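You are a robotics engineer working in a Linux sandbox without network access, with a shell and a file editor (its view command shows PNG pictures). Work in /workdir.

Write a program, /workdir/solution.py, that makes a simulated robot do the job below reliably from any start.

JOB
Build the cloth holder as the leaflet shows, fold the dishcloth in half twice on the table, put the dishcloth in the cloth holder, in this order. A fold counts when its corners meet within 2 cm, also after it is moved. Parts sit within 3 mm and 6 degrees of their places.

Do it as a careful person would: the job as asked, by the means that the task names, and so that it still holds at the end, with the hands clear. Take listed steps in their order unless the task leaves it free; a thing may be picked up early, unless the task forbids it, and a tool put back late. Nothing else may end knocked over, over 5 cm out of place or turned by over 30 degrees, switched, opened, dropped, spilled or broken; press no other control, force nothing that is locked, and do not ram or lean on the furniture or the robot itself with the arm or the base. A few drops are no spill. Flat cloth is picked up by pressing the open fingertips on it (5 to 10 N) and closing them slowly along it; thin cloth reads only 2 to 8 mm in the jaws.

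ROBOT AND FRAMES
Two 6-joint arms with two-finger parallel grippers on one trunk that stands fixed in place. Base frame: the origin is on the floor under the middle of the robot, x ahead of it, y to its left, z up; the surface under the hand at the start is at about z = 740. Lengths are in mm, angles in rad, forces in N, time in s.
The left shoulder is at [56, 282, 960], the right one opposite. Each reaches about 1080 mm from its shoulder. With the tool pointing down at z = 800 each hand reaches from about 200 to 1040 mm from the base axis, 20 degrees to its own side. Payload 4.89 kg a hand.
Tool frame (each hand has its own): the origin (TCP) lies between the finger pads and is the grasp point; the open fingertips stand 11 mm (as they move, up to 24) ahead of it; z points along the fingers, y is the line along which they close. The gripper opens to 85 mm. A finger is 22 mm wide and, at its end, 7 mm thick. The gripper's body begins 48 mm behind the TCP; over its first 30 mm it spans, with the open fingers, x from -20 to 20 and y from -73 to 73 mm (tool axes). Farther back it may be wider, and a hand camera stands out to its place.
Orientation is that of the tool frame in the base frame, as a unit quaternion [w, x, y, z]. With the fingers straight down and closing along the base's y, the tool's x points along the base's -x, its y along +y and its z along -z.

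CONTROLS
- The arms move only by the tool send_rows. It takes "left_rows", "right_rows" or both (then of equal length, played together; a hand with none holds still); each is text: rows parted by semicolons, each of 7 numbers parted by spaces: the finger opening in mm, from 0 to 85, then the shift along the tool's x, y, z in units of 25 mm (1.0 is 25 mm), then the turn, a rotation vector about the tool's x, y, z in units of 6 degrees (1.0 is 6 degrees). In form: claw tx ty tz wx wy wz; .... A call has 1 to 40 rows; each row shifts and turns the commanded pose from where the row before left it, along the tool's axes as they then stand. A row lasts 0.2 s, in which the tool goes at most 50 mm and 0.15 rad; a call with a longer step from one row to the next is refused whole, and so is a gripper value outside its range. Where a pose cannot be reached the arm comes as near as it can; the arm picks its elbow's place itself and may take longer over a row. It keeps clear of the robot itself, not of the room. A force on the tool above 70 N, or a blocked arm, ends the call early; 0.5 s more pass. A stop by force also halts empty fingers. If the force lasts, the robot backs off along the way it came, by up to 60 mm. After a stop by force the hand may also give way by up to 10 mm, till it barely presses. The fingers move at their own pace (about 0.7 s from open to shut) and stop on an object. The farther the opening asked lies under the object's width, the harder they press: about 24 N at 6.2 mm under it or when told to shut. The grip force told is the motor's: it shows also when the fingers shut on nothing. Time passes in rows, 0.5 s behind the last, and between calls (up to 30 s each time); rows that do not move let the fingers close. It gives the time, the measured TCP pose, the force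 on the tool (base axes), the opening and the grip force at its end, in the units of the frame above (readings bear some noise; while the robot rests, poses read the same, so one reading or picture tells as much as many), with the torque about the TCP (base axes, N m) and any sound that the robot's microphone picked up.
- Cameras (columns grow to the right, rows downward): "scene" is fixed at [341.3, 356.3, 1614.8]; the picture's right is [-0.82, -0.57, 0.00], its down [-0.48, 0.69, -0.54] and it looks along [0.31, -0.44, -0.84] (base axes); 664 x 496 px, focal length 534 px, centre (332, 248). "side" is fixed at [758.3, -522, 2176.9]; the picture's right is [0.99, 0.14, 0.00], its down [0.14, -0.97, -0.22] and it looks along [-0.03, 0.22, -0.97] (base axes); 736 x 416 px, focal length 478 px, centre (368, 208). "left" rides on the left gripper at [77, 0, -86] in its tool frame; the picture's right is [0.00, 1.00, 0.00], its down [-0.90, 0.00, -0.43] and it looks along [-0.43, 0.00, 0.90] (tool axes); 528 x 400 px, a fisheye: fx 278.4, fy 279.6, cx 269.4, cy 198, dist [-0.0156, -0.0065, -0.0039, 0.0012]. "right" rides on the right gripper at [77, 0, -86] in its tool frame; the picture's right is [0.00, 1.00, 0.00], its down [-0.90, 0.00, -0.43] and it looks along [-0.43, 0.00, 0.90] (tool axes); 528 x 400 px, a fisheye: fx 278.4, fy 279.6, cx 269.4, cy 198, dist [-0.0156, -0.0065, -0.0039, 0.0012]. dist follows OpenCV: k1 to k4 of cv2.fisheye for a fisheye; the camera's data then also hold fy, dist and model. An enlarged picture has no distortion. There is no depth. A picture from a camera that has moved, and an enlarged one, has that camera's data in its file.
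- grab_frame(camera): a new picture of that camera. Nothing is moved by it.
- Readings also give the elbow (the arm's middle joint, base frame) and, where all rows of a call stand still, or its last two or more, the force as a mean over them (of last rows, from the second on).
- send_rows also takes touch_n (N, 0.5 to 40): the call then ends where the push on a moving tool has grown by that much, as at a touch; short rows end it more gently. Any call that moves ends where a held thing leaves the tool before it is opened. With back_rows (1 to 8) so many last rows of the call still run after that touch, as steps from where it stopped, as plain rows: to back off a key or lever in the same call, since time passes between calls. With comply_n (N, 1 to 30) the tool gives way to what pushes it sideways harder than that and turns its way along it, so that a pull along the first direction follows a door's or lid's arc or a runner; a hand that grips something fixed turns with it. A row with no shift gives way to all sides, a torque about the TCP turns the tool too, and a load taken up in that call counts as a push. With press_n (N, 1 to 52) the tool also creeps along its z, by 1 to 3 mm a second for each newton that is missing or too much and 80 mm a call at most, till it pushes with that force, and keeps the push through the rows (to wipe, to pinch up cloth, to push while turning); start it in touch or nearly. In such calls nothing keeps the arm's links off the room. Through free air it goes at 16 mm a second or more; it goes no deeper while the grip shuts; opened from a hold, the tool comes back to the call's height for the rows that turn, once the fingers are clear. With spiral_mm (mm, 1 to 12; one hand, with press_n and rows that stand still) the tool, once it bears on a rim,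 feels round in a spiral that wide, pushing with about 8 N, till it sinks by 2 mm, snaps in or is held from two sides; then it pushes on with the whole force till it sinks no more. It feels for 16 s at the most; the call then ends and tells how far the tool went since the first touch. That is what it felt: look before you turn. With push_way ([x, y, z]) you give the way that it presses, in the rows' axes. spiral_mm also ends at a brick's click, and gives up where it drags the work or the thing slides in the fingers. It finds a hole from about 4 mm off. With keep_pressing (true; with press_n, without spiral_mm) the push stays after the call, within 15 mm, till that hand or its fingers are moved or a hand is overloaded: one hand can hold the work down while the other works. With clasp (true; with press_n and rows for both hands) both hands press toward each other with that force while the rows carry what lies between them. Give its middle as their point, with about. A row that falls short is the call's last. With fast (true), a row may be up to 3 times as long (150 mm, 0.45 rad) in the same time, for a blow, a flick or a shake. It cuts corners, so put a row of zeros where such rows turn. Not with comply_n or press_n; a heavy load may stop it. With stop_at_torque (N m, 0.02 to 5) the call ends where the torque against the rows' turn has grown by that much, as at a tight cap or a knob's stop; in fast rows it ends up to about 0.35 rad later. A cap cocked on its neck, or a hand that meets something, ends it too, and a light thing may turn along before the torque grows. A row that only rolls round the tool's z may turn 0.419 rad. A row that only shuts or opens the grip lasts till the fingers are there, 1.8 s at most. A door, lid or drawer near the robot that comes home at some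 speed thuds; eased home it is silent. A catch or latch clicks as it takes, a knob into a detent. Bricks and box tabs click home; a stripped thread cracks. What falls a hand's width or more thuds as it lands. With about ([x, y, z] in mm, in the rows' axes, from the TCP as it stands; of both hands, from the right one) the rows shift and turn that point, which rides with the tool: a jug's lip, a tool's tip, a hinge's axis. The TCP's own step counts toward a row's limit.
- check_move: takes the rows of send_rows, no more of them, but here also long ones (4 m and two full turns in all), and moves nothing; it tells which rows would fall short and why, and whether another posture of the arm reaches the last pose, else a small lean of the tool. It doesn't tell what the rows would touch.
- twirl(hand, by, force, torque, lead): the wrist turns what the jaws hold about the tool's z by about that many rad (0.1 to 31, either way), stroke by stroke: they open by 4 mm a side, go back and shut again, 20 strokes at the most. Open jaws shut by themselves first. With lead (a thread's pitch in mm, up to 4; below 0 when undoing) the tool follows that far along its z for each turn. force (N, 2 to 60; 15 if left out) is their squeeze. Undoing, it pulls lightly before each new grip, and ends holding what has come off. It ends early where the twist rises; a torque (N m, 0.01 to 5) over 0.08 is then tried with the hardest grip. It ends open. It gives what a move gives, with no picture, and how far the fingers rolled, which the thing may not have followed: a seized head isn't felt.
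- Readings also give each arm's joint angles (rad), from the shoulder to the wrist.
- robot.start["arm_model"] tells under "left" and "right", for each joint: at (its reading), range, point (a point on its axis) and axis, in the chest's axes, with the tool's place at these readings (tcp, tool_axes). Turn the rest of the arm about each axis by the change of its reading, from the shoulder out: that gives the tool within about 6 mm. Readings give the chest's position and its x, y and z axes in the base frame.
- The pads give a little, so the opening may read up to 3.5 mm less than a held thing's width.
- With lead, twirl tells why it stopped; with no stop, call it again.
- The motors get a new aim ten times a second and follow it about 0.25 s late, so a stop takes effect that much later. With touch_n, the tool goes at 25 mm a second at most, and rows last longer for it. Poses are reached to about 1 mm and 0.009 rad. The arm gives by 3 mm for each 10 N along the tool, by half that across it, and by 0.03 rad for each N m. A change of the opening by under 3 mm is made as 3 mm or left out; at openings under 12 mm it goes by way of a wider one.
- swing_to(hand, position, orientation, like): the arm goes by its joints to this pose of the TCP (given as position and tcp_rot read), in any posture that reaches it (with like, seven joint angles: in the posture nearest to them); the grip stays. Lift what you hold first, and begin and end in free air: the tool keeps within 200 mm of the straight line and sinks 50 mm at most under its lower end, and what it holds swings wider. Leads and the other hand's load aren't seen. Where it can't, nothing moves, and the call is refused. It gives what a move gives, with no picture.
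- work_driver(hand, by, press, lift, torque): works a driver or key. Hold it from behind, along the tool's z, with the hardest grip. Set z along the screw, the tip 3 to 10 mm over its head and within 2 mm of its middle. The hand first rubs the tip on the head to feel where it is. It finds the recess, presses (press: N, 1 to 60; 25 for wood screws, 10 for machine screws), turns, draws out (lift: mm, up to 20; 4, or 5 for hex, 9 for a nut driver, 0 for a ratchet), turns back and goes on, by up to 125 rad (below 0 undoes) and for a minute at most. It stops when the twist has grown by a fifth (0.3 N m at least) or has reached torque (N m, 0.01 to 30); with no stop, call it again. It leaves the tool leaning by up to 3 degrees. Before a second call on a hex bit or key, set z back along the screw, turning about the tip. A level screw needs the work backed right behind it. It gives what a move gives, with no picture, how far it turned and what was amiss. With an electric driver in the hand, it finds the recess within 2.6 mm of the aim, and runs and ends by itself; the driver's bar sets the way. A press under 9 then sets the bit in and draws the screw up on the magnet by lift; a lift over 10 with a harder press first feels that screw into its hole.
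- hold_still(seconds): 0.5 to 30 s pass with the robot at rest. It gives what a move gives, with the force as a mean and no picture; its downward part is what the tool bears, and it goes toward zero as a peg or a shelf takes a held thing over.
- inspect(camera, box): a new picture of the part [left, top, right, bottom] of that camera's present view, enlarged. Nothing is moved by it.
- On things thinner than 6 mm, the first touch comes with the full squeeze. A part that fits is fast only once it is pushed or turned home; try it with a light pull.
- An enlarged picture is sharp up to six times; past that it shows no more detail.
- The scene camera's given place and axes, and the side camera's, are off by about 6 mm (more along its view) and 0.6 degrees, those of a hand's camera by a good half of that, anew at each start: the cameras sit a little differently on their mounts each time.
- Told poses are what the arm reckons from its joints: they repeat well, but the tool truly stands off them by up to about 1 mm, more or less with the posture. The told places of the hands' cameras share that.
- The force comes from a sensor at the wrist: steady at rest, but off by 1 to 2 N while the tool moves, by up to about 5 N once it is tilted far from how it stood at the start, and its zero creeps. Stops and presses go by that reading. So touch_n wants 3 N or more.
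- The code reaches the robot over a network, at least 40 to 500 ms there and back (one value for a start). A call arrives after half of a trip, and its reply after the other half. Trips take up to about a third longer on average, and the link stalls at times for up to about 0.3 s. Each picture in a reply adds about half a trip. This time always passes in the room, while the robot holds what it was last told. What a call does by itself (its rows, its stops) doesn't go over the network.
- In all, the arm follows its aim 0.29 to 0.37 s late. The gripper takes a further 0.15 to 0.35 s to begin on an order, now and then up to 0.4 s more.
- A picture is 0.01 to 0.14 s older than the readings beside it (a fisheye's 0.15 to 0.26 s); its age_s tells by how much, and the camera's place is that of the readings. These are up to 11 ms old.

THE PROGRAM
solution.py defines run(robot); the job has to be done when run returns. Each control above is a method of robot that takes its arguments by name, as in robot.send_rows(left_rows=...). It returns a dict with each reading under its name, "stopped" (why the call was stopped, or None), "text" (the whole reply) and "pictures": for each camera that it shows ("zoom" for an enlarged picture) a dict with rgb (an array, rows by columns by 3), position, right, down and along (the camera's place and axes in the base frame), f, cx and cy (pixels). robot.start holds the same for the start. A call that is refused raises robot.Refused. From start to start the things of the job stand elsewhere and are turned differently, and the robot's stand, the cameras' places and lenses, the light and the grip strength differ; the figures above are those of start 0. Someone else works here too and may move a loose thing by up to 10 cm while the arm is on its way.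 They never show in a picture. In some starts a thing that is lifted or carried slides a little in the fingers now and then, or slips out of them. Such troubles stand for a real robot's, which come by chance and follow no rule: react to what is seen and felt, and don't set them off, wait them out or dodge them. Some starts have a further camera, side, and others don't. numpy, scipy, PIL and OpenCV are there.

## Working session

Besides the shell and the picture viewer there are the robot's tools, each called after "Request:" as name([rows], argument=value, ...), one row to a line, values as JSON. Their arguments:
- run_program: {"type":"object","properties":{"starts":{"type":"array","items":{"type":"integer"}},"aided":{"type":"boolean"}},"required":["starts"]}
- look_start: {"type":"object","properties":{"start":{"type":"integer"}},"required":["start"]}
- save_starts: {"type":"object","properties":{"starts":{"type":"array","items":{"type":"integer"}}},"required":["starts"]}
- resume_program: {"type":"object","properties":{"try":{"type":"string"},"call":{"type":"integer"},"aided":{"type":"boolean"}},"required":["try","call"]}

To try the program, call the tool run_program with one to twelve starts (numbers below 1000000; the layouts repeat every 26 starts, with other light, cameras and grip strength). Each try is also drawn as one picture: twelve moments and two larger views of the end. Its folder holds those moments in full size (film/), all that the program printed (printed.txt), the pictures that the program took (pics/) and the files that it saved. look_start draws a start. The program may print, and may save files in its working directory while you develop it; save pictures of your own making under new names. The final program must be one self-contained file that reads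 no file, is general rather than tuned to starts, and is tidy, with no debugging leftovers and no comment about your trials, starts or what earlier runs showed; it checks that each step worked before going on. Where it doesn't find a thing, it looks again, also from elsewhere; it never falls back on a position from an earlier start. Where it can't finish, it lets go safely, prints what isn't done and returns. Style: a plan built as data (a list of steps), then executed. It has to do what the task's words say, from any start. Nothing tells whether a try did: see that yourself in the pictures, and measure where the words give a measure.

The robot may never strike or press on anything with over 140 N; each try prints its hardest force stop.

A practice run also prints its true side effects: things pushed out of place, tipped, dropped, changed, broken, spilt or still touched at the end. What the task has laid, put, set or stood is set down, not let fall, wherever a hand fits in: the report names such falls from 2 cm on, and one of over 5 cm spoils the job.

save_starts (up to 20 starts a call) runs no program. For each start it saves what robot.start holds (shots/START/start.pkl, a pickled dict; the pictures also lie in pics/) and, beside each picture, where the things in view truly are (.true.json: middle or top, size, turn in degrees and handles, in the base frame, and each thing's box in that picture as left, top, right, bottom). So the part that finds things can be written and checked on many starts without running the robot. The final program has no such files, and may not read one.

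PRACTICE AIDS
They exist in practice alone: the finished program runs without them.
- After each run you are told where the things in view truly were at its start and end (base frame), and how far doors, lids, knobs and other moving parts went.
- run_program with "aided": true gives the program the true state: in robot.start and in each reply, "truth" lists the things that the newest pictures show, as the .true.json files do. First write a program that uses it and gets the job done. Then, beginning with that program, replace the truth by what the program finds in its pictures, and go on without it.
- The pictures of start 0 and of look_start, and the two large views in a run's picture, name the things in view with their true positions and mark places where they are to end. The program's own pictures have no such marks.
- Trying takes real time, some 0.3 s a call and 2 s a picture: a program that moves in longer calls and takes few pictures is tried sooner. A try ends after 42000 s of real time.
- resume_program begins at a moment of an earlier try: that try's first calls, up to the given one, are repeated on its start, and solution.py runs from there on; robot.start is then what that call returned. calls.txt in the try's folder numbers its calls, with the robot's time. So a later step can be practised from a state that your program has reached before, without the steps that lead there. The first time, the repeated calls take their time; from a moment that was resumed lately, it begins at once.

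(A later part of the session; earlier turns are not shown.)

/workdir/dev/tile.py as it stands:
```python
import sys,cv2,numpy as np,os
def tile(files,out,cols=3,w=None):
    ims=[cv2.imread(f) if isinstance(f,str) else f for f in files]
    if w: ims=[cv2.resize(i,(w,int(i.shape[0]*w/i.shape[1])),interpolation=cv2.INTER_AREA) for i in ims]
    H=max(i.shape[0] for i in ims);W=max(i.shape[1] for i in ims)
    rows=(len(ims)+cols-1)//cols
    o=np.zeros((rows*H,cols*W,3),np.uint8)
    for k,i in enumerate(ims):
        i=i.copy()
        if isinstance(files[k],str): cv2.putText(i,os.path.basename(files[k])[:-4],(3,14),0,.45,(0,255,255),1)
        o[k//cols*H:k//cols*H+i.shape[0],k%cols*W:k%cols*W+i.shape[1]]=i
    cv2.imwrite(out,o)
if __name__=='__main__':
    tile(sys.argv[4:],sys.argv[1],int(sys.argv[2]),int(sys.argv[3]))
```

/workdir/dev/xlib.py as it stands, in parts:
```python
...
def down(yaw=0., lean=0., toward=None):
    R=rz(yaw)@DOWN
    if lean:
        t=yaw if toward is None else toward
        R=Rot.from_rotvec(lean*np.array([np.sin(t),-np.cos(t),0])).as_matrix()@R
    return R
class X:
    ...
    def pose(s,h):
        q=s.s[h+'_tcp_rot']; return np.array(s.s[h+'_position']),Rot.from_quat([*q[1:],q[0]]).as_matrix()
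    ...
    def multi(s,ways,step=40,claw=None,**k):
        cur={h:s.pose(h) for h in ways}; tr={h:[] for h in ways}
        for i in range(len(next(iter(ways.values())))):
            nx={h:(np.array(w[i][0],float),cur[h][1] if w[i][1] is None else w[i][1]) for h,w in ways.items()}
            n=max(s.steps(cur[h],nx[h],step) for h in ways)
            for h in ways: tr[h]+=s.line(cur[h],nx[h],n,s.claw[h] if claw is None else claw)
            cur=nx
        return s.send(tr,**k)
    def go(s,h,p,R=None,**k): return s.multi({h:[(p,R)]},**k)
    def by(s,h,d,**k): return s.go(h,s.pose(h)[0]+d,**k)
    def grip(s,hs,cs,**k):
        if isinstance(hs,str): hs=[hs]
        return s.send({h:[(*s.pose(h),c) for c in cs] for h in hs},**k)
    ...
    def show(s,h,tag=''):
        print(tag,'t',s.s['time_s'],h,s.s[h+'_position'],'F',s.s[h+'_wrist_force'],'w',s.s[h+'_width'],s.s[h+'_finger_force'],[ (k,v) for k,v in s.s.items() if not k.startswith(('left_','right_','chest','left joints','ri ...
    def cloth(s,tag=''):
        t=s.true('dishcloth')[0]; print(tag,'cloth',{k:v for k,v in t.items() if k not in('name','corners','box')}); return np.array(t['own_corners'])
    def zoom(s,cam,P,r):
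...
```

```bash
cd /workdir
cat > dev/e2.py <<'E'
def run(robot):
    x=X(robot); t0=time.time()
    C=x.cloth()
    P=C[1]+[25,25,0]; P[2]=740
    x.multi({'right':[(P+[0,0,60],down(np.pi/2))],'left':[(P+[60,330,150],down(-np.pi/2,0.6))]},claw=50)
    def look(r=200):
        x.zoom('left',x.pose('right')[0],r)
    x.cams={'left':robot.grab_frame(camera='left')['pictures']['left']}
    robot.grab_frame(camera='right')
    x.show('right')
    x.by('right',[0,0,-50],step=3,touch_n=4); x.show('right','touch')
    x.grip('right',[50]*4,press_n=7); x.show('right','press')
    look(80)
    x.grip('right',list(np.linspace(50,0,14))+[0,0],press_n=7); x.show('right','pinch'); x.cloth()
    look(80)
    robot.grab_frame(camera='right')
    x.by('right',[5,0,40],step=10); x.show('right','lift'); x.cloth()
    look(80)
    robot.grab_frame(camera='right')
    x.by('right',[70,0,60],step=15); x.show('right','lift'); x.cloth()
    look()
    x.by('right',[100,0,0],step=15); x.show('right','lift'); x.cloth()
    look()
    x.by('right',[70,0,-80],step=15); x.show('right','lift'); x.cloth()
    look()
    x.grip('right',[40]*4); x.cloth()
    look(120)
    x.by('right',[0,0,80],step=15); x.cloth()
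    look()
    print(time.time()-t0)
E
cat dev/xlib.py dev/e2.py > solution.py
```

```text
(no output)
```

Request:
run_program(starts=[16], aided=true)

```text
start 16: the program ran to its end; ended at 32 s after 22 calls; force stops 0; side effects: none; picture: runs/005_start16/film.png
truly, at the start (base frame, mm): cloth holder middle [649.0, 183.0, 754.0], turned -103.0 degrees; corner post middle [555.0, -355.0, 784.0], turned -90.0 degrees; corner post middle [615.0, -355.0, 784.0], turned -90.0 degrees; corner post middle [675.0, -355.0, 784.0], turned -90.0 degrees; corner post middle [735.0, -355.0, 784.0], turned -90.0 degrees; holder rail middle [604.0, -611.0, 754.0], turned -11.0 degrees; holder rail middle [591.0, -457.0, 757.0], turned 89.0 degrees; holder rail middle [645.0, -415.0, 757.0], turned -90.0 degrees; dishcloth middle [656.0, -131.0, 743.0], its own corners [[501.0, 27.0, 743.0], [498.0, -275.0, 745.0], [802.0, -283.0, 743.0], [804.0, 19.0, 743.0]], 100% lying open; table top [845.0, -140.0, 740.0], turned 90.0 degrees; cloth holder top [649.0, 183.0, 754.0], turned -103.0 degrees; rail board middle [645.0, -440.0, 750.0], turned -90.0 degrees
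truly, at the end (base frame, mm): cloth holder middle [649.0, 183.0, 754.0], turned -103.0 degrees; corner post middle [555.0, -355.0, 784.0], turned -90.0 degrees; corner post middle [615.0, -355.0, 784.0], turned -90.0 degrees; corner post middle [675.0, -355.0, 784.0], turned -90.0 degrees; corner post middle [735.0, -355.0, 784.0], turned -90.0 degrees; holder rail middle [604.0, -611.0, 754.0], turned -11.0 degrees; holder rail middle [591.0, -457.0, 757.0], turned 89.0 degrees; holder rail middle [645.0, -415.0, 757.0], turned -90.0 degrees; dishcloth middle [703.0, -153.0, 748.0], its own corners [[546.0, -116.0, 743.0], [783.0, -281.0, 763.0], [785.0, -297.0, 743.0], [793.0, 5.0, 743.0]], 61% lying open; table top [845.0, -140.0, 740.0], turned 90.0 degrees; cloth holder top [649.0, 183.0, 754.0], turned -103.0 degrees; cloth holder leaflet middle [1001.0, -161.0, 873.0], turned -78.0 degrees; rail board middle [645.0, -440.0, 750.0], turned -90.0 degrees
 cloth {'centre': [656.0, -131.0, 743.0], 'top_z': 746.0, 'own_corners': [[501.0, 27.0, 743.0], [498.0, -275.0, 745.0], [802.0, -283.0, 743.0], [804.0, 19.0, 743.0]], 'lies_open': 1.0}
 t 3.1 right [523.0, -250.0, 799.9] F [-0.2, 0.0, -0.2] w 50.3 0.1 []
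  stopped: stopped in row 15 (right hand): the force on the tool changed by as much as was asked; the commanded pose now lies on the row's line, as far along as the tool got
touch t 7.3 right [523.4, -250.1, 764.5] F [0.3, -0.2, 1.7] w 50.3 0.3 [('stopped in row 15 (right hand)', "the force on the tool changed by as much as was asked; the commanded pose now lies on the row's line, as far along as the tool got")]
press t 8.9 right [523.6, -249.7, 763.5] F [-0.6, -1.8, 5.9] w 50.8 1.1 []
pinch t 16.5 right [524.0, -249.9, 767.5] F [-0.1, 1.1, 8.3] w 4.8 42.9 []
 cloth {'centre': [645.0, -138.0, 744.0], 'top_z': 765.0, 'own_corners': [[497.0, 23.0, 743.0], [519.0, -272.0, 749.0], [776.0, -298.0, 743.0], [801.0, 4.0, 743.0]], 'lies_open': 0.98}
lift t 18.8 right [528.5, -250.3, 804.6] F [-0.6, -0.1, -0.9] w 4.8 42.0 []
 cloth {'centre': [643.0, -140.0, 748.0], 'top_z': 801.0, 'own_corners': [[491.0, 14.0, 743.0], [523.0, -272.0, 786.0], [776.0, -298.0, 743.0], [795.0, 4.0, 743.0]], 'lies_open': 0.96}
lift t 21.6 right [598.5, -249.2, 864.6] F [-0.8, -0.6, -0.5] w 4.8 41.3 []
 cloth {'centre': [657.0, -145.0, 760.0], 'top_z': 861.0, 'own_corners': [[497.0, -39.0, 743.0], [593.0, -271.0, 846.0], [776.0, -298.0, 743.0], [794.0, 4.0, 743.0]], 'lies_open': 0.8}
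lift t 24.1 right [698.3, -249.4, 864.1] F [0.0, -0.1, -0.6] w 4.8 41.8 []
 cloth {'centre': [686.0, -150.0, 761.0], 'top_z': 860.0, 'own_corners': [[533.0, -100.0, 743.0], [693.0, -272.0, 846.0], [777.0, -298.0, 743.0], [794.0, 4.0, 743.0]], 'lies_open': 0.64}
lift t 26.8 right [767.7, -249.6, 784.7] F [-1.2, 0.3, 0.2] w 4.8 41.8 []
 cloth {'centre': [703.0, -153.0, 748.0], 'top_z': 781.0, 'own_corners': [[546.0, -116.0, 743.0], [763.0, -272.0, 766.0], [785.0, -297.0, 743.0], [793.0, 5.0, 743.0]], 'lies_open': 0.6}
 cloth {'centre': [702.0, -153.0, 748.0], 'top_z': 775.0, 'own_corners': [[546.0, -116.0, 743.0], [761.0, -275.0, 759.0], [785.0, -297.0, 743.0], [793.0, 5.0, 743.0]], 'lies_open': 0.6}
 cloth {'centre': [703.0, -153.0, 748.0], 'top_z': 768.0, 'own_corners': [[546.0, -116.0, 743.0], [783.0, -281.0, 763.0], [785.0, -297.0, 743.0], [793.0, 5.0, 743.0]], 'lies_open': 0.61}
72.83712077140808
```

```bash
cd /workdir; python3 dev/tile.py view/a.png 4 480 $(ls runs/005_start16/pics/*.png | grep -v 000_)
```

```text
(no output)
```

View /workdir/view/a.png

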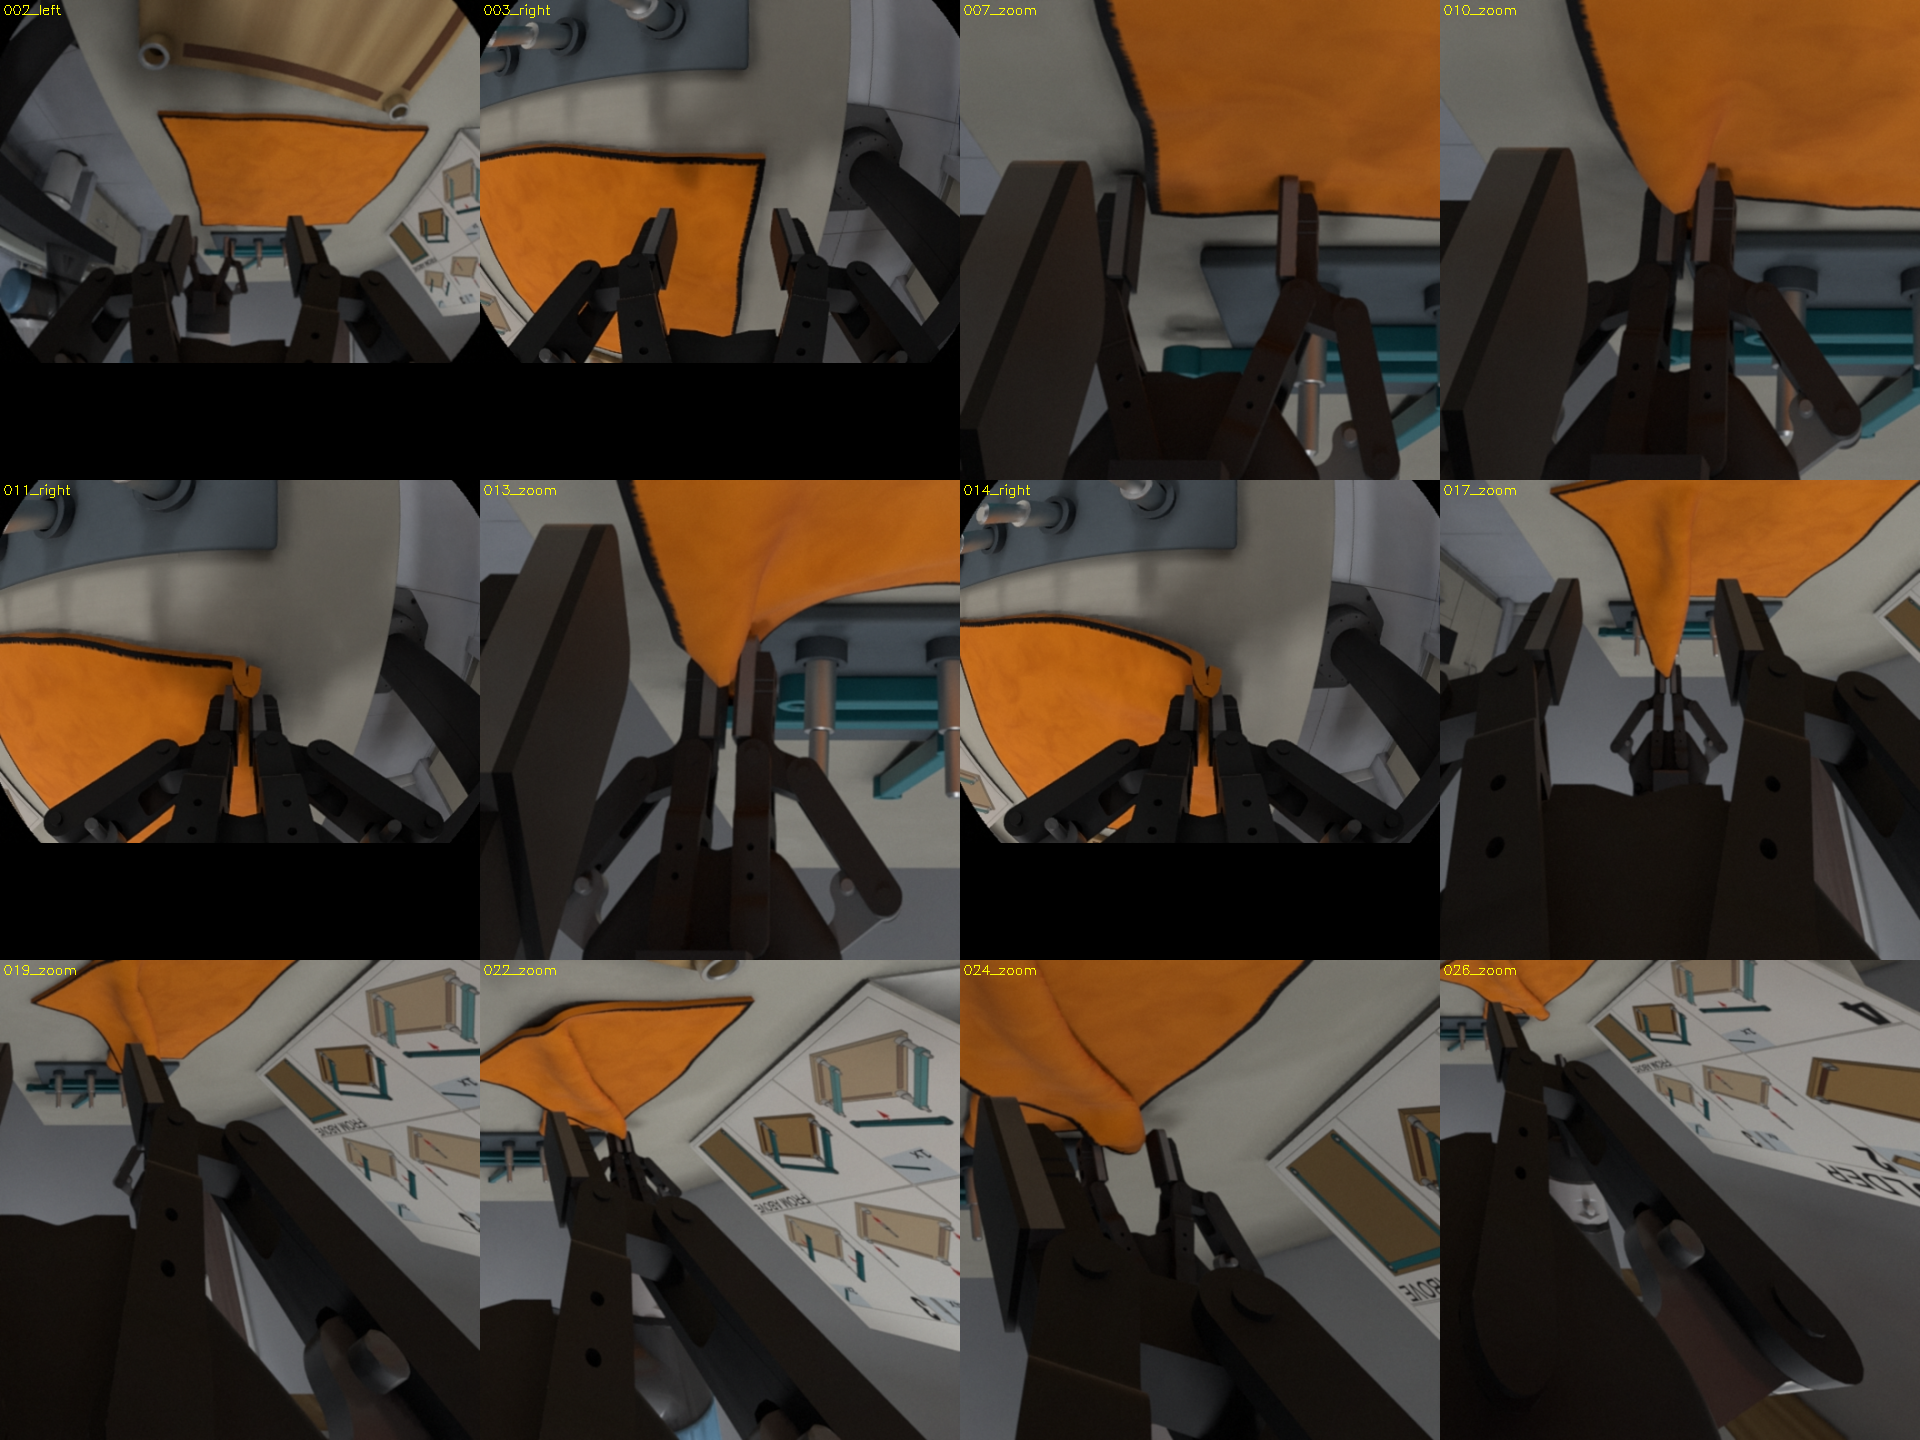

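```bash
cd /workdir; cat > dev/e3.py <<'E'
def run(robot):
    x=X(robot); t0=time.time()
    C=x.cloth()
    key=round(C[0][0]),round(C[0][1])
    inset,op,lean={(501,27):(28,36,0.6),(451,28):(42,50,0.6)}[key]
    H=['left','right']
    far={'left':C[3],'right':C[2]}; sg={'left':-1,'right':1}
    P={h:np.array([far[h][0]-inset+op/2,far[h][1]+sg[h]*22,740]) for h in H}
    R=down(np.pi/2)
    x.multi({h:[(P[h]+[0,0,160],R),(P[h]+[0,0,40],R)] for h in H},claw=op)
    for h in H:
        x.by(h,[0,0,-30],step=3,touch_n=4); x.show(h,'touch')
    x.grip(H,[op]*3+list(np.linspace(op,0,8)[1:])+[0],press_n=7); x.show('left');x.show('right','pinch'); C=x.cloth()
    for h in H: robot.inspect(camera=h,box=[170,170,370,320])
    near={'left':C[0],'right':C[1]}
    S={h:x.pose(h)[0] for h in H}
    def arc(h,t):
        a=S[h]-[0,0,24]; b=np.array([near[h][0]+inset,near[h][1]+sg[h]*22,762])
        tip=a+(b-a)*(1-np.cos(np.pi*t))/2+[0,0,85*np.sin(np.pi*t)]
        Q=down(np.pi/2,lean*t,0)
        return tip-Q[:,2]*24,Q
    mid=C.mean(0)
    for T in (np.linspace(0,.5,6)[1:],np.linspace(.5,1,6)[1:]):
        x.multi({h:[arc(h,t) for t in T] for h in H},step=15); x.show('left');x.show('right');x.cloth()
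        x.zoom('scene',mid,260)
    for h in H: robot.inspect(camera=h,box=[120,130,420,350])
    x.grip(H,[15,30,30]); x.cloth()
    for h in H: robot.inspect(camera=h,box=[120,130,420,350])
    x.multi({h:[(x.pose(h)[0]+[-50,0,10],None),(x.pose(h)[0]+[-60,0,100],None)] for h in H},step=10); x.cloth()
    x.zoom('scene',mid,260)
    robot.grab_frame(camera='right')
    print(time.time()-t0)
E
cat dev/xlib.py dev/e3.py > solution.py
```

```text
(no output)
```

Request:
run_program(starts=[16,2], aided=true)

```text
start 16: the program ran to its end; ended at 32 s after 18 calls; force stops 0; side effects: none; picture: runs/006_start16/film.png
truly, at the start (base frame, mm): cloth holder middle [649.0, 183.0, 754.0], turned -103.0 degrees; corner post middle [555.0, -355.0, 784.0], turned -90.0 degrees; corner post middle [615.0, -355.0, 784.0], turned -90.0 degrees; corner post middle [675.0, -355.0, 784.0], turned -90.0 degrees; corner post middle [735.0, -355.0, 784.0], turned -90.0 degrees; holder rail middle [604.0, -611.0, 754.0], turned -11.0 degrees; holder rail middle [591.0, -457.0, 757.0], turned 89.0 degrees; holder rail middle [645.0, -415.0, 757.0], turned -90.0 degrees; dishcloth middle [656.0, -131.0, 743.0], its own corners [[501.0, 27.0, 743.0], [498.0, -275.0, 745.0], [802.0, -283.0, 743.0], [804.0, 19.0, 743.0]], 100% lying open; table top [845.0, -140.0, 740.0], turned 90.0 degrees; cloth holder top [649.0, 183.0, 754.0], turned -103.0 degrees; rail board middle [645.0, -440.0, 750.0], turned -90.0 degrees
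truly, at the end (base frame, mm): cloth holder middle [649.0, 183.0, 754.0], turned -103.0 degrees; corner post middle [555.0, -355.0, 784.0], turned -90.0 degrees; corner post middle [615.0, -355.0, 784.0], turned -90.0 degrees; corner post middle [675.0, -355.0, 784.0], turned -90.0 degrees; corner post middle [735.0, -355.0, 784.0], turned -90.0 degrees; holder rail middle [604.0, -611.0, 754.0], turned -11.0 degrees; holder rail middle [591.0, -457.0, 757.0], turned 89.0 degrees; holder rail middle [645.0, -415.0, 757.0], turned -90.0 degrees; dishcloth middle [585.0, -129.0, 746.0], its own corners [[517.0, 26.0, 743.0], [518.0, -276.0, 744.0], [502.0, -271.0, 753.0], [512.0, 26.0, 753.0]], 54% lying open; table top [845.0, -140.0, 740.0], turned 90.0 degrees; cloth holder top [649.0, 183.0, 754.0], turned -103.0 degrees; rail board middle [645.0, -440.0, 750.0], turned -90.0 degrees
 cloth {'centre': [656.0, -131.0, 743.0], 'top_z': 746.0, 'own_corners': [[501.0, 27.0, 743.0], [498.0, -275.0, 745.0], [802.0, -283.0, 743.0], [804.0, 19.0, 743.0]], 'lies_open': 1.0}
  stopped: stopped in row 7 (left hand): the force on the tool changed by as much as was asked; the commanded pose now lies on the row's line, as far along as the tool got
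touch t 5.9 left [794.3, -2.9, 767.5] F [-1.2, -0.2, 2.5] w 36.4 0.4 [('stopped in row 7 (left hand)', "the force on the tool changed by as much as was asked; the commanded pose now lies on the row's line, as far along as the tool got")]
  stopped: stopped in row 8 (right hand): the force on the tool changed by as much as was asked; the commanded pose now lies on the row's line, as far along as the tool got
touch t 8.1 right [792.7, -260.9, 766.2] F [-0.4, 0.0, 2.2] w 36.4 0.4 [('stopped in row 8 (right hand)', "the force on the tool changed by as much as was asked; the commanded pose now lies on the row's line, as far along as the tool got")]
 t 16.1 left [794.4, -3.7, 768.3] F [-2.2, -1.5, 7.6] w 4.8 9.6 []
pinch t 16.1 right [792.3, -260.0, 767.9] F [-1.3, 2.6, 6.7] w 4.8 8.5 []
 cloth {'centre': [671.0, -132.0, 743.0], 'top_z': 757.0, 'own_corners': [[517.0, 26.0, 743.0], [518.0, -276.0, 745.0], [792.0, -271.0, 754.0], [796.0, 17.0, 743.0]], 'lies_open': 0.97}
 t 20.2 left [662.5, 0.8, 857.3] F [-0.2, -1.5, 0.3] w 4.8 8.8 []
 t 20.2 right [661.8, -257.5, 857.0] F [-0.2, 1.9, 0.5] w 4.8 7.9 []
 cloth {'centre': [637.0, -130.0, 767.0], 'top_z': 846.0, 'own_corners': [[517.0, 26.0, 743.0], [518.0, -276.0, 745.0], [665.0, -271.0, 844.0], [672.0, 21.0, 833.0]], 'lies_open': 0.63}
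 t 24.0 left [531.4, 3.7, 782.5] F [-0.4, -1.1, 1.0] w 4.8 8.9 []
 t 24.0 right [532.6, -253.9, 781.6] F [0.5, 1.5, 2.4] w 4.8 7.7 []
 cloth {'centre': [588.0, -129.0, 748.0], 'top_z': 772.0, 'own_corners': [[517.0, 26.0, 743.0], [518.0, -276.0, 745.0], [540.0, -268.0, 769.0], [547.0, 25.0, 762.0]], 'lies_open': 0.49}
 cloth {'centre': [585.0, -129.0, 747.0], 'top_z': 782.0, 'own_corners': [[517.0, 26.0, 743.0], [518.0, -276.0, 745.0], [549.0, -258.0, 779.0], [523.0, 22.0, 777.0]], 'lies_open': 0.52}
 cloth {'centre': [585.0, -129.0, 746.0], 'top_z': 759.0, 'own_corners': [[517.0, 26.0, 743.0], [518.0, -276.0, 744.0], [502.0, -271.0, 753.0], [512.0, 26.0, 753.0]], 'lies_open': 0.54}
78.31056642532349

start 2: the program ran to its end; ended at 34 s after 18 calls; force stops 0; side effects: none; picture: runs/006_start2/film.png
truly, at the start (base frame, mm): cloth holder middle [641.0, 167.0, 754.0], turned -88.0 degrees; corner post middle [505.0, -355.0, 784.0], turned -90.0 degrees; corner post middle [565.0, -355.0, 784.0], turned -90.0 degrees; corner post middle [625.0, -355.0, 784.0], turned -90.0 degrees; corner post middle [685.0, -355.0, 784.0], turned -90.0 degrees; holder rail middle [576.0, -589.0, 747.0], turned 81.0 degrees; holder rail middle [595.0, -470.0, 757.0], turned -90.0 degrees; holder rail middle [595.0, -415.0, 757.0], turned -90.0 degrees; dishcloth middle [606.0, -131.0, 743.0], its own corners [[451.0, 28.0, 743.0], [448.0, -274.0, 745.0], [752.0, -283.0, 743.0], [754.0, 19.0, 743.0]], 100% lying open; table top [795.0, -140.0, 740.0], turned 90.0 degrees; cloth holder top [641.0, 167.0, 754.0], turned -88.0 degrees; rail board middle [595.0, -440.0, 750.0], turned -90.0 degrees; cloth holder leaflet middle [924.0, -44.0, 873.0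], turned -79.0 degrees
truly, at the end (base frame, mm): cloth holder middle [641.0, 167.0, 754.0], turned -88.0 degrees; corner post middle [505.0, -355.0, 784.0], turned -90.0 degrees; corner post middle [565.0, -355.0, 784.0], turned -90.0 degrees; corner post middle [625.0, -355.0, 784.0], turned -90.0 degrees; corner post middle [685.0, -355.0, 784.0], turned -90.0 degrees; holder rail middle [576.0, -589.0, 747.0], turned 81.0 degrees; holder rail middle [595.0, -470.0, 757.0], turned -90.0 degrees; holder rail middle [595.0, -415.0, 757.0], turned -90.0 degrees; dishcloth middle [538.0, -124.0, 746.0], its own corners [[470.0, 30.0, 743.0], [470.0, -273.0, 744.0], [456.0, -265.0, 753.0], [469.0, 32.0, 751.0]], 54% lying open; table top [795.0, -140.0, 740.0], turned 90.0 degrees; cloth holder top [641.0, 167.0, 754.0], turned -88.0 degrees; rail board middle [595.0, -440.0, 750.0], turned -90.0 degrees
 cloth {'centre': [606.0, -131.0, 743.0], 'top_z': 746.0, 'own_corners': [[451.0, 28.0, 743.0], [448.0, -274.0, 745.0], [752.0, -283.0, 743.0], [754.0, 19.0, 743.0]], 'lies_open': 1.0}
  stopped: stopped in row 8 (left hand): the force on the tool changed by as much as was asked; the commanded pose now lies on the row's line, as far along as the tool got
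touch t 6.0 left [737.6, -3.8, 764.6] F [-0.2, 0.2, 2.2] w 50.4 0.2 [('stopped in row 8 (left hand)', "the force on the tool changed by as much as was asked; the commanded pose now lies on the row's line, as far along as the tool got")]
  stopped: stopped in row 8 (right hand): the force on the tool changed by as much as was asked; the commanded pose now lies on the row's line, as far along as the tool got
touch t 8.4 right [734.9, -261.5, 764.9] F [0.5, -0.2, 1.6] w 50.4 0.3 [('stopped in row 8 (right hand)', "the force on the tool changed by as much as was asked; the commanded pose now lies on the row's line, as far along as the tool got")]
 t 17.8 left [737.5, -4.2, 767.3] F [-1.5, 0.7, 8.1] w 8.1 10.7 []
pinch t 17.8 right [735.9, -261.2, 768.0] F [-0.6, 1.1, 7.1] w 7.5 10.3 []
 cloth {'centre': [622.0, -130.0, 744.0], 'top_z': 757.0, 'own_corners': [[474.0, 30.0, 743.0], [468.0, -273.0, 745.0], [739.0, -279.0, 742.0], [742.0, 14.0, 742.0]], 'lies_open': 0.95}
 t 22.0 left [619.8, 2.7, 857.5] F [-0.2, -0.5, 0.4] w 6.8 6.9 []
 t 22.0 right [615.1, -256.1, 857.1] F [1.2, 0.8, -1.0] w 6.0 4.3 []
 cloth {'centre': [589.0, -126.0, 770.0], 'top_z': 847.0, 'own_corners': [[470.0, 30.0, 743.0], [470.0, -272.0, 745.0], [624.0, -274.0, 834.0], [639.0, 18.0, 831.0]], 'lies_open': 0.6}
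 t 25.8 left [502.3, 7.7, 781.7] F [-0.7, 1.1, 1.1] w 6.8 5.7 []
 t 25.8 right [496.6, -249.9, 783.0] F [0.2, 1.2, -0.7] w 6.0 4.2 []
 cloth {'centre': [544.0, -124.0, 749.0], 'top_z': 775.0, 'own_corners': [[470.0, 30.0, 743.0], [470.0, -272.0, 745.0], [512.0, -268.0, 764.0], [528.0, 23.0, 763.0]], 'lies_open': 0.47}
 cloth {'centre': [543.0, -124.0, 748.0], 'top_z': 769.0, 'own_corners': [[470.0, 30.0, 743.0], [470.0, -272.0, 745.0], [527.0, -261.0, 755.0], [533.0, 22.0, 769.0]], 'lies_open': 0.47}
 cloth {'centre': [538.0, -124.0, 746.0], 'top_z': 760.0, 'own_corners': [[470.0, 30.0, 743.0], [470.0, -273.0, 744.0], [456.0, -265.0, 753.0], [469.0, 32.0, 751.0]], 'lies_open': 0.54}
97.0199625492096
```

```bash
cd /workdir; python3 dev/tile.py view/a.png 5 380 $(ls runs/006_start16/pics/*.png runs/006_start2/pics/*.png| grep -v 000_)
```

```text
(no output)
```

View /workdir/view/a.png

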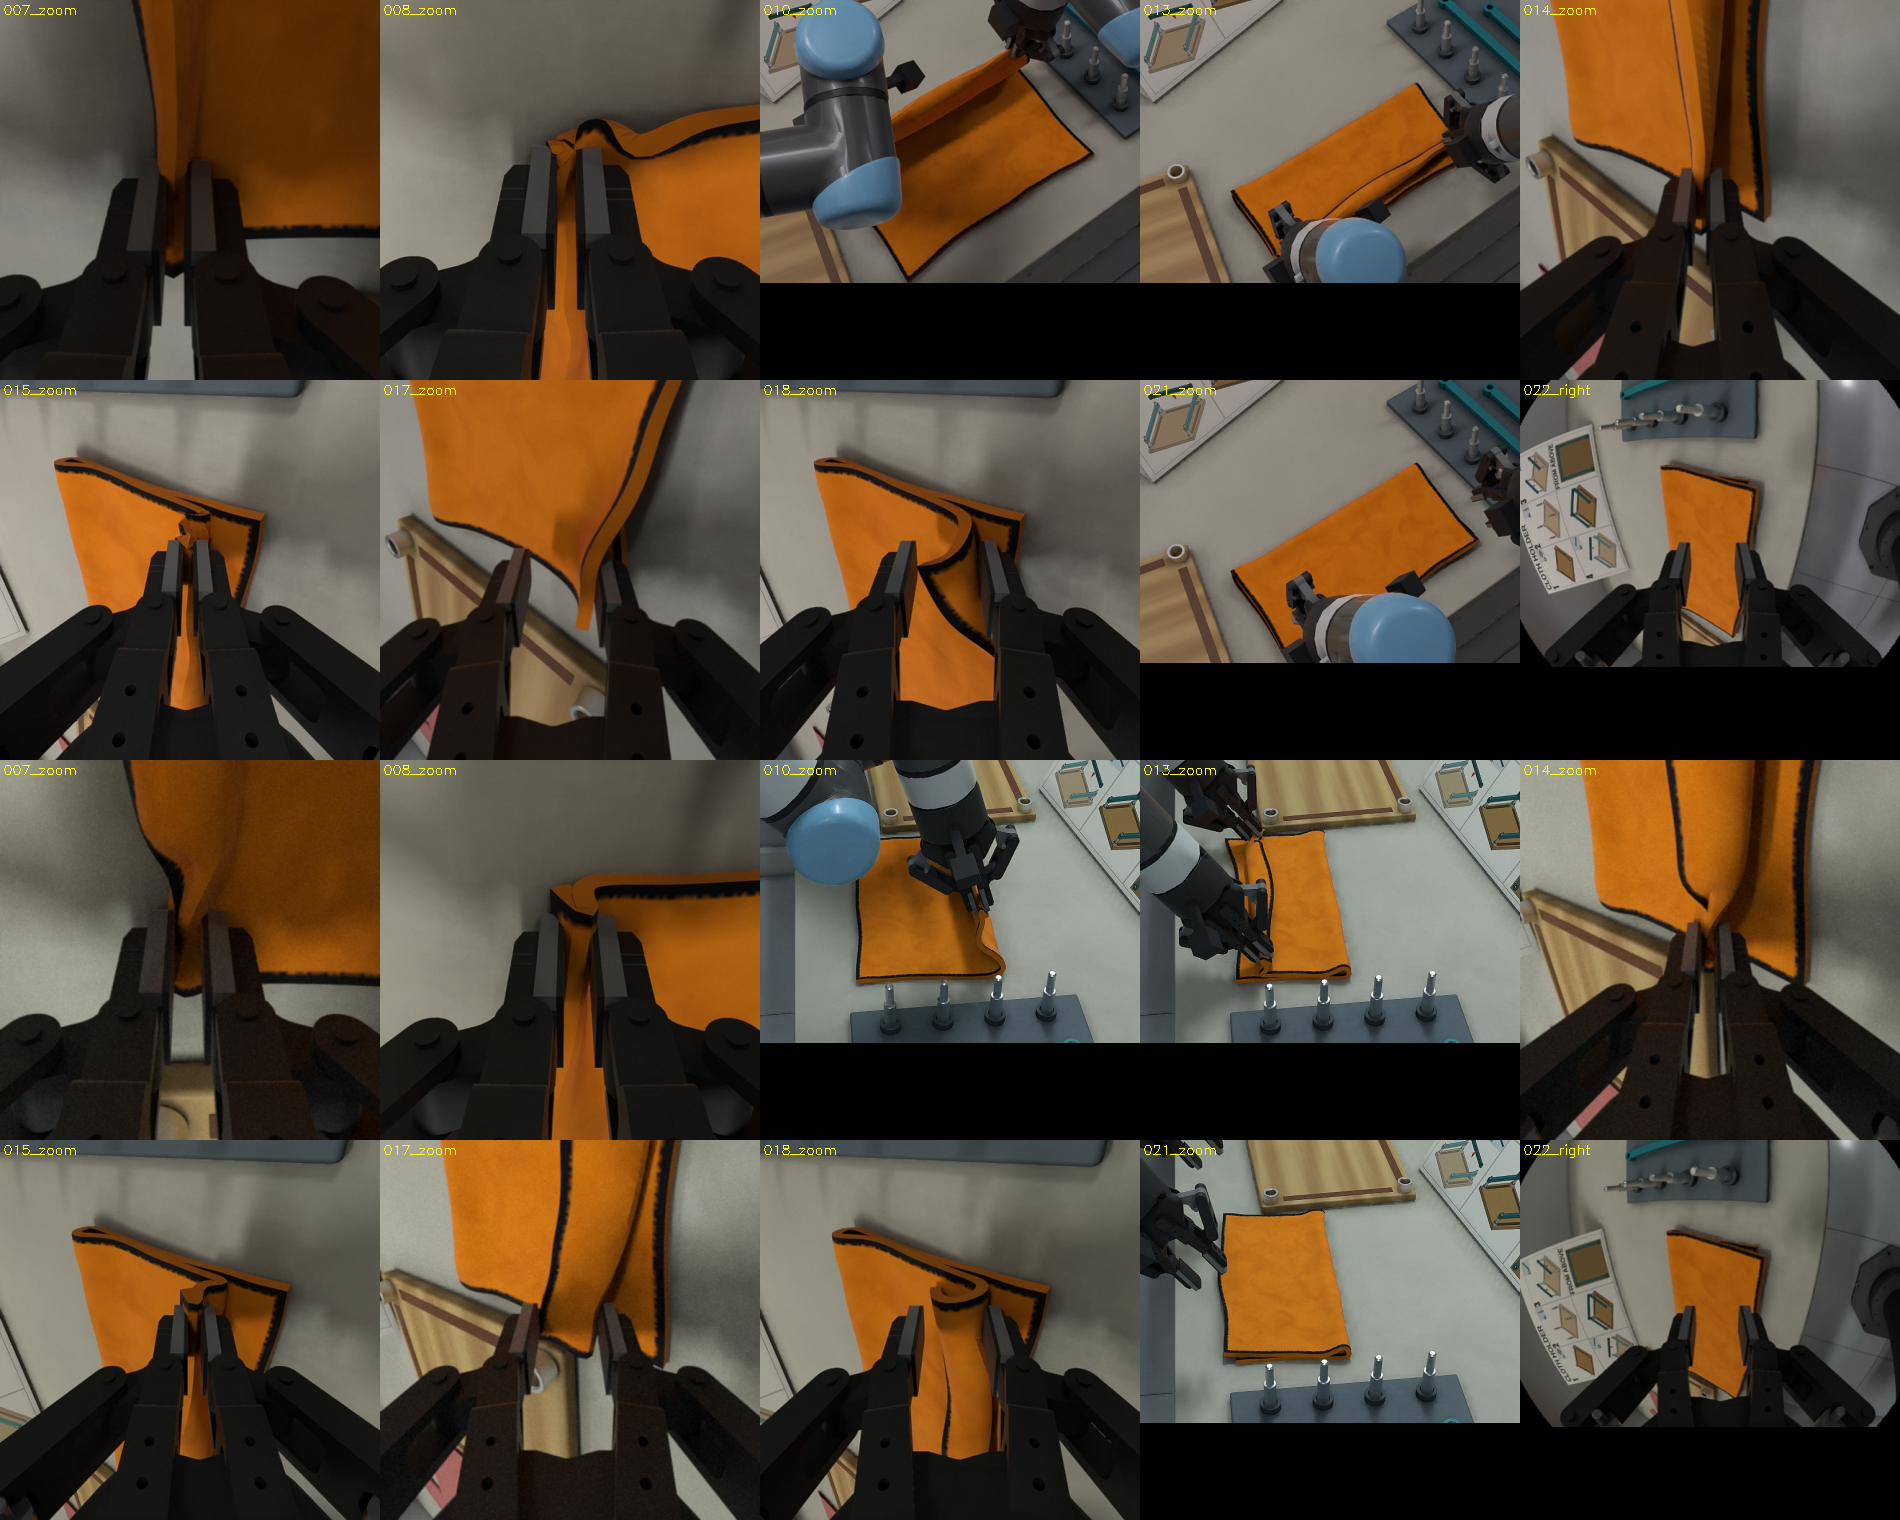

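```bash
cd /workdir
cat > dev/e4.py <<'E'
def run(robot):
    x=X(robot); t0=time.time()
    C=x.cloth()
    inset,op,lean=(40,50,0.6) if C[0][0]>500 else (32,40,0.6)
    x.go('left',[550,400,1000],down(0))
    h='right'
    a=np.array([C[0][0]+70,min(C[0][1],C[3][1])-inset+op/2,740])
    R=down(0)
    x.multi({h:[(a+[0,0,160],R),(a+[0,0,50],R)]},claw=op)
    robot.grab_frame(camera=h)
    x.by(h,[0,0,-35],step=3,touch_n=4); x.show(h,'touch')
    x.grip(h,[op]*3+list(np.linspace(op,0,8)[1:])+[0,0],press_n=8); x.show(h,'pinch'); C=x.cloth()
    robot.inspect(camera=h,box=[170,170,370,320])
    S=x.pose(h)[0]
    def arc(t):
        a=S-[0,0,24]; b=np.array([C[1][0]+70,(C[1][1]+C[2][1])/2+inset+8,772])
        tip=a+(b-a)*(1-np.cos(np.pi*t))/2+[0,0,85*np.sin(np.pi*t)]
        Q=down(0,lean*t,np.pi/2)
        return tip-Q[:,2]*24,Q
    mid=C.mean(0)+[70,0,0]
    for T in (np.linspace(0,.5,6)[1:],np.linspace(.5,1,6)[1:]):
        x.multi({h:[arc(t) for t in T]},step=15); x.show('right');x.cloth()
        x.zoom('scene',mid,230)
    robot.inspect(camera=h,box=[120,130,420,350])
    x.grip(h,[20,35,35]); x.cloth()
    robot.inspect(camera=h,box=[120,130,420,350])
    x.multi({h:[(x.pose(h)[0]+[0,-55,15],None),(x.pose(h)[0]+[0,-60,100],None)]},step=10); x.cloth()
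    x.go(h,[mid[0]+40,mid[1]-70,880],down(0),claw=85); x.cloth()
    x.zoom('scene',mid,230)
    robot.grab_frame(camera='right')
    print(time.time()-t0)
E
cat dev/xlib.py dev/e4.py > solution.py
```

```text
(no output)
```

Request:
resume_program(try="006_start16", call=18, aided=true)

```text
start 16: the program ran to its end; ended at 63 s after 18 calls; force stops 0; side effects: none; picture: runs/007_start16/film.png
truly, at the start (base frame, mm): cloth holder middle [649.0, 183.0, 754.0], turned -103.0 degrees; corner post middle [555.0, -355.0, 784.0], turned -90.0 degrees; corner post middle [615.0, -355.0, 784.0], turned -90.0 degrees; corner post middle [675.0, -355.0, 784.0], turned -90.0 degrees; corner post middle [735.0, -355.0, 784.0], turned -90.0 degrees; holder rail middle [604.0, -611.0, 754.0], turned -11.0 degrees; holder rail middle [591.0, -457.0, 757.0], turned 89.0 degrees; holder rail middle [645.0, -415.0, 757.0], turned -90.0 degrees; dishcloth middle [656.0, -131.0, 743.0], its own corners [[501.0, 27.0, 743.0], [498.0, -275.0, 745.0], [802.0, -283.0, 743.0], [804.0, 19.0, 743.0]], 100% lying open; table top [845.0, -140.0, 740.0], turned 90.0 degrees; cloth holder top [649.0, 183.0, 754.0], turned -103.0 degrees; rail board middle [645.0, -440.0, 750.0], turned -90.0 degrees
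truly, at the end (base frame, mm): cloth holder middle [649.0, 183.0, 754.0], turned -103.0 degrees; corner post middle [555.0, -355.0, 784.0], turned -90.0 degrees; corner post middle [615.0, -355.0, 784.0], turned -90.0 degrees; corner post middle [675.0, -355.0, 784.0], turned -90.0 degrees; corner post middle [735.0, -355.0, 784.0], turned -90.0 degrees; holder rail middle [604.0, -611.0, 754.0], turned -11.0 degrees; holder rail middle [591.0, -457.0, 757.0], turned 89.0 degrees; holder rail middle [645.0, -415.0, 757.0], turned -90.0 degrees; dishcloth middle [584.0, -185.0, 753.0], its own corners [[521.0, -252.0, 761.0], [518.0, -256.0, 743.0], [502.0, -251.0, 748.0], [517.0, -268.0, 752.0]], 28% lying open; table top [845.0, -140.0, 740.0], turned 90.0 degrees; cloth holder top [649.0, 183.0, 754.0], turned -103.0 degrees; rail board middle [645.0, -440.0, 750.0], turned -90.0 degrees; red t-shirt middle [745.0, 566.0, 742.0], its own corners (two of the hem, then the upper outer ends) [[578.0, 335.0, 742.0], [911.0, 335.0, 742.0], [997.0, 681.0, 743.0], [493.0, 681.0, 743.0]], the middle of its top edge [745.0, 769.0, 742.0], 100% lying open; cloth holder leaflet middle [1001.0, -161.0, 873.0], turned -78.0 degrees
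 cloth {'centre': [585.0, -129.0, 746.0], 'top_z': 759.0, 'own_corners': [[517.0, 26.0, 743.0], [518.0, -276.0, 744.0], [502.0, -271.0, 753.0], [512.0, 26.0, 753.0]], 'lies_open': 0.54}
  stopped: stopped in row 11 (right hand): the force on the tool changed by as much as was asked; the commanded pose now lies on the row's line, as far along as the tool got
touch t 42.2 right [587.9, 10.8, 767.0] F [-0.3, 0.1, 2.2] w 49.6 0.3 [('stopped in row 11 (right hand)', "the force on the tool changed by as much as was asked; the commanded pose now lies on the row's line, as far along as the tool got")]
pinch t 45.8 right [588.6, 10.7, 769.1] F [0.0, -2.3, 7.3] w 8.3 28.1 []
 cloth {'centre': [585.0, -109.0, 747.0], 'top_z': 766.0, 'own_corners': [[531.0, 46.0, 743.0], [518.0, -256.0, 744.0], [503.0, -251.0, 753.0], [526.0, 45.0, 748.0]], 'lies_open': 0.52}
 t 49.6 right [588.0, -104.0, 862.6] F [-1.5, -0.3, -1.1] w 8.3 27.0 []
 cloth {'centre': [585.0, -138.0, 773.0], 'top_z': 862.0, 'own_corners': [[533.0, -61.0, 849.0], [518.0, -256.0, 744.0], [503.0, -251.0, 753.0], [528.0, -63.0, 859.0]], 'lies_open': 0.34}
 t 53.6 right [588.3, -219.5, 791.4] F [-2.0, -1.2, -0.7] w 8.0 25.8 []
 cloth {'centre': [584.0, -180.0, 756.0], 'top_z': 802.0, 'own_corners': [[530.0, -177.0, 786.0], [518.0, -256.0, 744.0], [503.0, -251.0, 753.0], [527.0, -180.0, 796.0]], 'lies_open': 0.27}
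 cloth {'centre': [584.0, -182.0, 755.0], 'top_z': 802.0, 'own_corners': [[519.0, -198.0, 795.0], [518.0, -256.0, 744.0], [502.0, -251.0, 751.0], [521.0, -265.0, 771.0]], 'lies_open': 0.27}
 cloth {'centre': [584.0, -185.0, 753.0], 'top_z': 781.0, 'own_corners': [[521.0, -252.0, 761.0], [518.0, -256.0, 743.0], [502.0, -251.0, 748.0], [517.0, -268.0, 752.0]], 'lies_open': 0.28}
 cloth {'centre': [584.0, -185.0, 753.0], 'top_z': 781.0, 'own_corners': [[521.0, -252.0, 761.0], [518.0, -256.0, 743.0], [502.0, -251.0, 748.0], [517.0, -268.0, 752.0]], 'lies_open': 0.28}
86.35579347610474
```

Request:
resume_program(try="006_start2", call=18, aided=true)

```text
start 2: the program ran to its end; ended at 64 s after 18 calls; force stops 0; side effects: none; picture: runs/008_start2/film.png
truly, at the start (base frame, mm): cloth holder middle [641.0, 167.0, 754.0], turned -88.0 degrees; corner post middle [505.0, -355.0, 784.0], turned -90.0 degrees; corner post middle [565.0, -355.0, 784.0], turned -90.0 degrees; corner post middle [625.0, -355.0, 784.0], turned -90.0 degrees; corner post middle [685.0, -355.0, 784.0], turned -90.0 degrees; holder rail middle [576.0, -589.0, 747.0], turned 81.0 degrees; holder rail middle [595.0, -470.0, 757.0], turned -90.0 degrees; holder rail middle [595.0, -415.0, 757.0], turned -90.0 degrees; dishcloth middle [606.0, -131.0, 743.0], its own corners [[451.0, 28.0, 743.0], [448.0, -274.0, 745.0], [752.0, -283.0, 743.0], [754.0, 19.0, 743.0]], 100% lying open; table top [795.0, -140.0, 740.0], turned 90.0 degrees; cloth holder top [641.0, 167.0, 754.0], turned -88.0 degrees; rail board middle [595.0, -440.0, 750.0], turned -90.0 degrees; cloth holder leaflet middle [924.0, -44.0, 873.0], turned -79.0 degrees
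truly, at the end (base frame, mm): cloth holder middle [641.0, 167.0, 754.0], turned -88.0 degrees; corner post middle [505.0, -355.0, 784.0], turned -90.0 degrees; corner post middle [565.0, -355.0, 784.0], turned -90.0 degrees; corner post middle [625.0, -355.0, 784.0], turned -90.0 degrees; corner post middle [685.0, -355.0, 784.0], turned -90.0 degrees; holder rail middle [576.0, -589.0, 747.0], turned 81.0 degrees; holder rail middle [595.0, -470.0, 757.0], turned -90.0 degrees; holder rail middle [595.0, -415.0, 757.0], turned -90.0 degrees; dishcloth middle [538.0, -124.0, 746.0], its own corners [[470.0, 30.0, 743.0], [470.0, -272.0, 744.0], [456.0, -265.0, 753.0], [469.0, 32.0, 751.0]], 54% lying open; table top [795.0, -140.0, 740.0], turned 90.0 degrees; cloth holder top [641.0, 167.0, 754.0], turned -88.0 degrees; rail board middle [595.0, -440.0, 750.0], turned -90.0 degrees; red t-shirt middle [695.0, 567.0, 742.0], its own corners (two of the hem, then the upper outer ends) [[528.0, 335.0, 742.0], [861.0, 335.0, 742.0], [947.0, 681.0, 743.0], [442.0, 681.0, 743.0]], the middle of its top edge [695.0, 769.0, 742.0], 100% lying open; cloth holder leaflet middle [924.0, -44.0, 873.0], turned -79.0 degrees
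 cloth {'centre': [538.0, -124.0, 746.0], 'top_z': 760.0, 'own_corners': [[470.0, 30.0, 743.0], [470.0, -273.0, 744.0], [456.0, -265.0, 753.0], [469.0, 32.0, 751.0]], 'lies_open': 0.54}
  stopped: stopped in row 5 (right hand): the force on the tool changed by as much as was asked; the commanded pose now lies on the row's line, as far along as the tool got
touch t 42.7 right [540.2, 18.7, 784.8] F [-0.2, -0.1, -0.6] w 40.0 0.1 [('stopped in row 5 (right hand)', "the force on the tool changed by as much as was asked; the commanded pose now lies on the row's line, as far along as the tool got")]
pinch t 46.9 right [540.4, 19.0, 769.9] F [-1.7, -1.4, 7.7] w 0.0 31.7 []
 cloth {'centre': [538.0, -123.0, 746.0], 'top_z': 760.0, 'own_corners': [[471.0, 31.0, 743.0], [470.0, -272.0, 744.0], [456.0, -265.0, 753.0], [470.0, 33.0, 750.0]], 'lies_open': 0.54}
 t 50.8 right [539.9, -111.7, 864.0] F [-0.9, 0.4, -0.7] w 0.0 31.5 []
 cloth {'centre': [538.0, -124.0, 746.0], 'top_z': 760.0, 'own_corners': [[470.0, 30.0, 743.0], [470.0, -272.0, 744.0], [456.0, -265.0, 753.0], [469.0, 32.0, 751.0]], 'lies_open': 0.54}
 t 54.8 right [539.9, -241.7, 791.6] F [-1.2, 0.5, 0.1] w 0.0 32.1 []
 cloth {'centre': [538.0, -124.0, 746.0], 'top_z': 760.0, 'own_corners': [[470.0, 30.0, 743.0], [470.0, -272.0, 744.0], [456.0, -265.0, 753.0], [469.0, 32.0, 751.0]], 'lies_open': 0.54}
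 cloth {'centre': [538.0, -124.0, 746.0], 'top_z': 760.0, 'own_corners': [[470.0, 30.0, 743.0], [470.0, -272.0, 744.0], [456.0, -265.0, 753.0], [469.0, 32.0, 751.0]], 'lies_open': 0.54}
 cloth {'centre': [538.0, -124.0, 746.0], 'top_z': 760.0, 'own_corners': [[470.0, 30.0, 743.0], [470.0, -272.0, 744.0], [456.0, -265.0, 753.0], [469.0, 32.0, 751.0]], 'lies_open': 0.54}
 cloth {'centre': [538.0, -124.0, 746.0], 'top_z': 760.0, 'own_corners': [[470.0, 30.0, 743.0], [470.0, -272.0, 744.0], [456.0, -265.0, 753.0], [469.0, 32.0, 751.0]], 'lies_open': 0.54}
44.24502158164978
```

```bash
cd /workdir; python3 dev/tile.py view/a.png 4 440 $(ls runs/007_start16/pics/*.png | tail -8)
```

```text
(no output)
```

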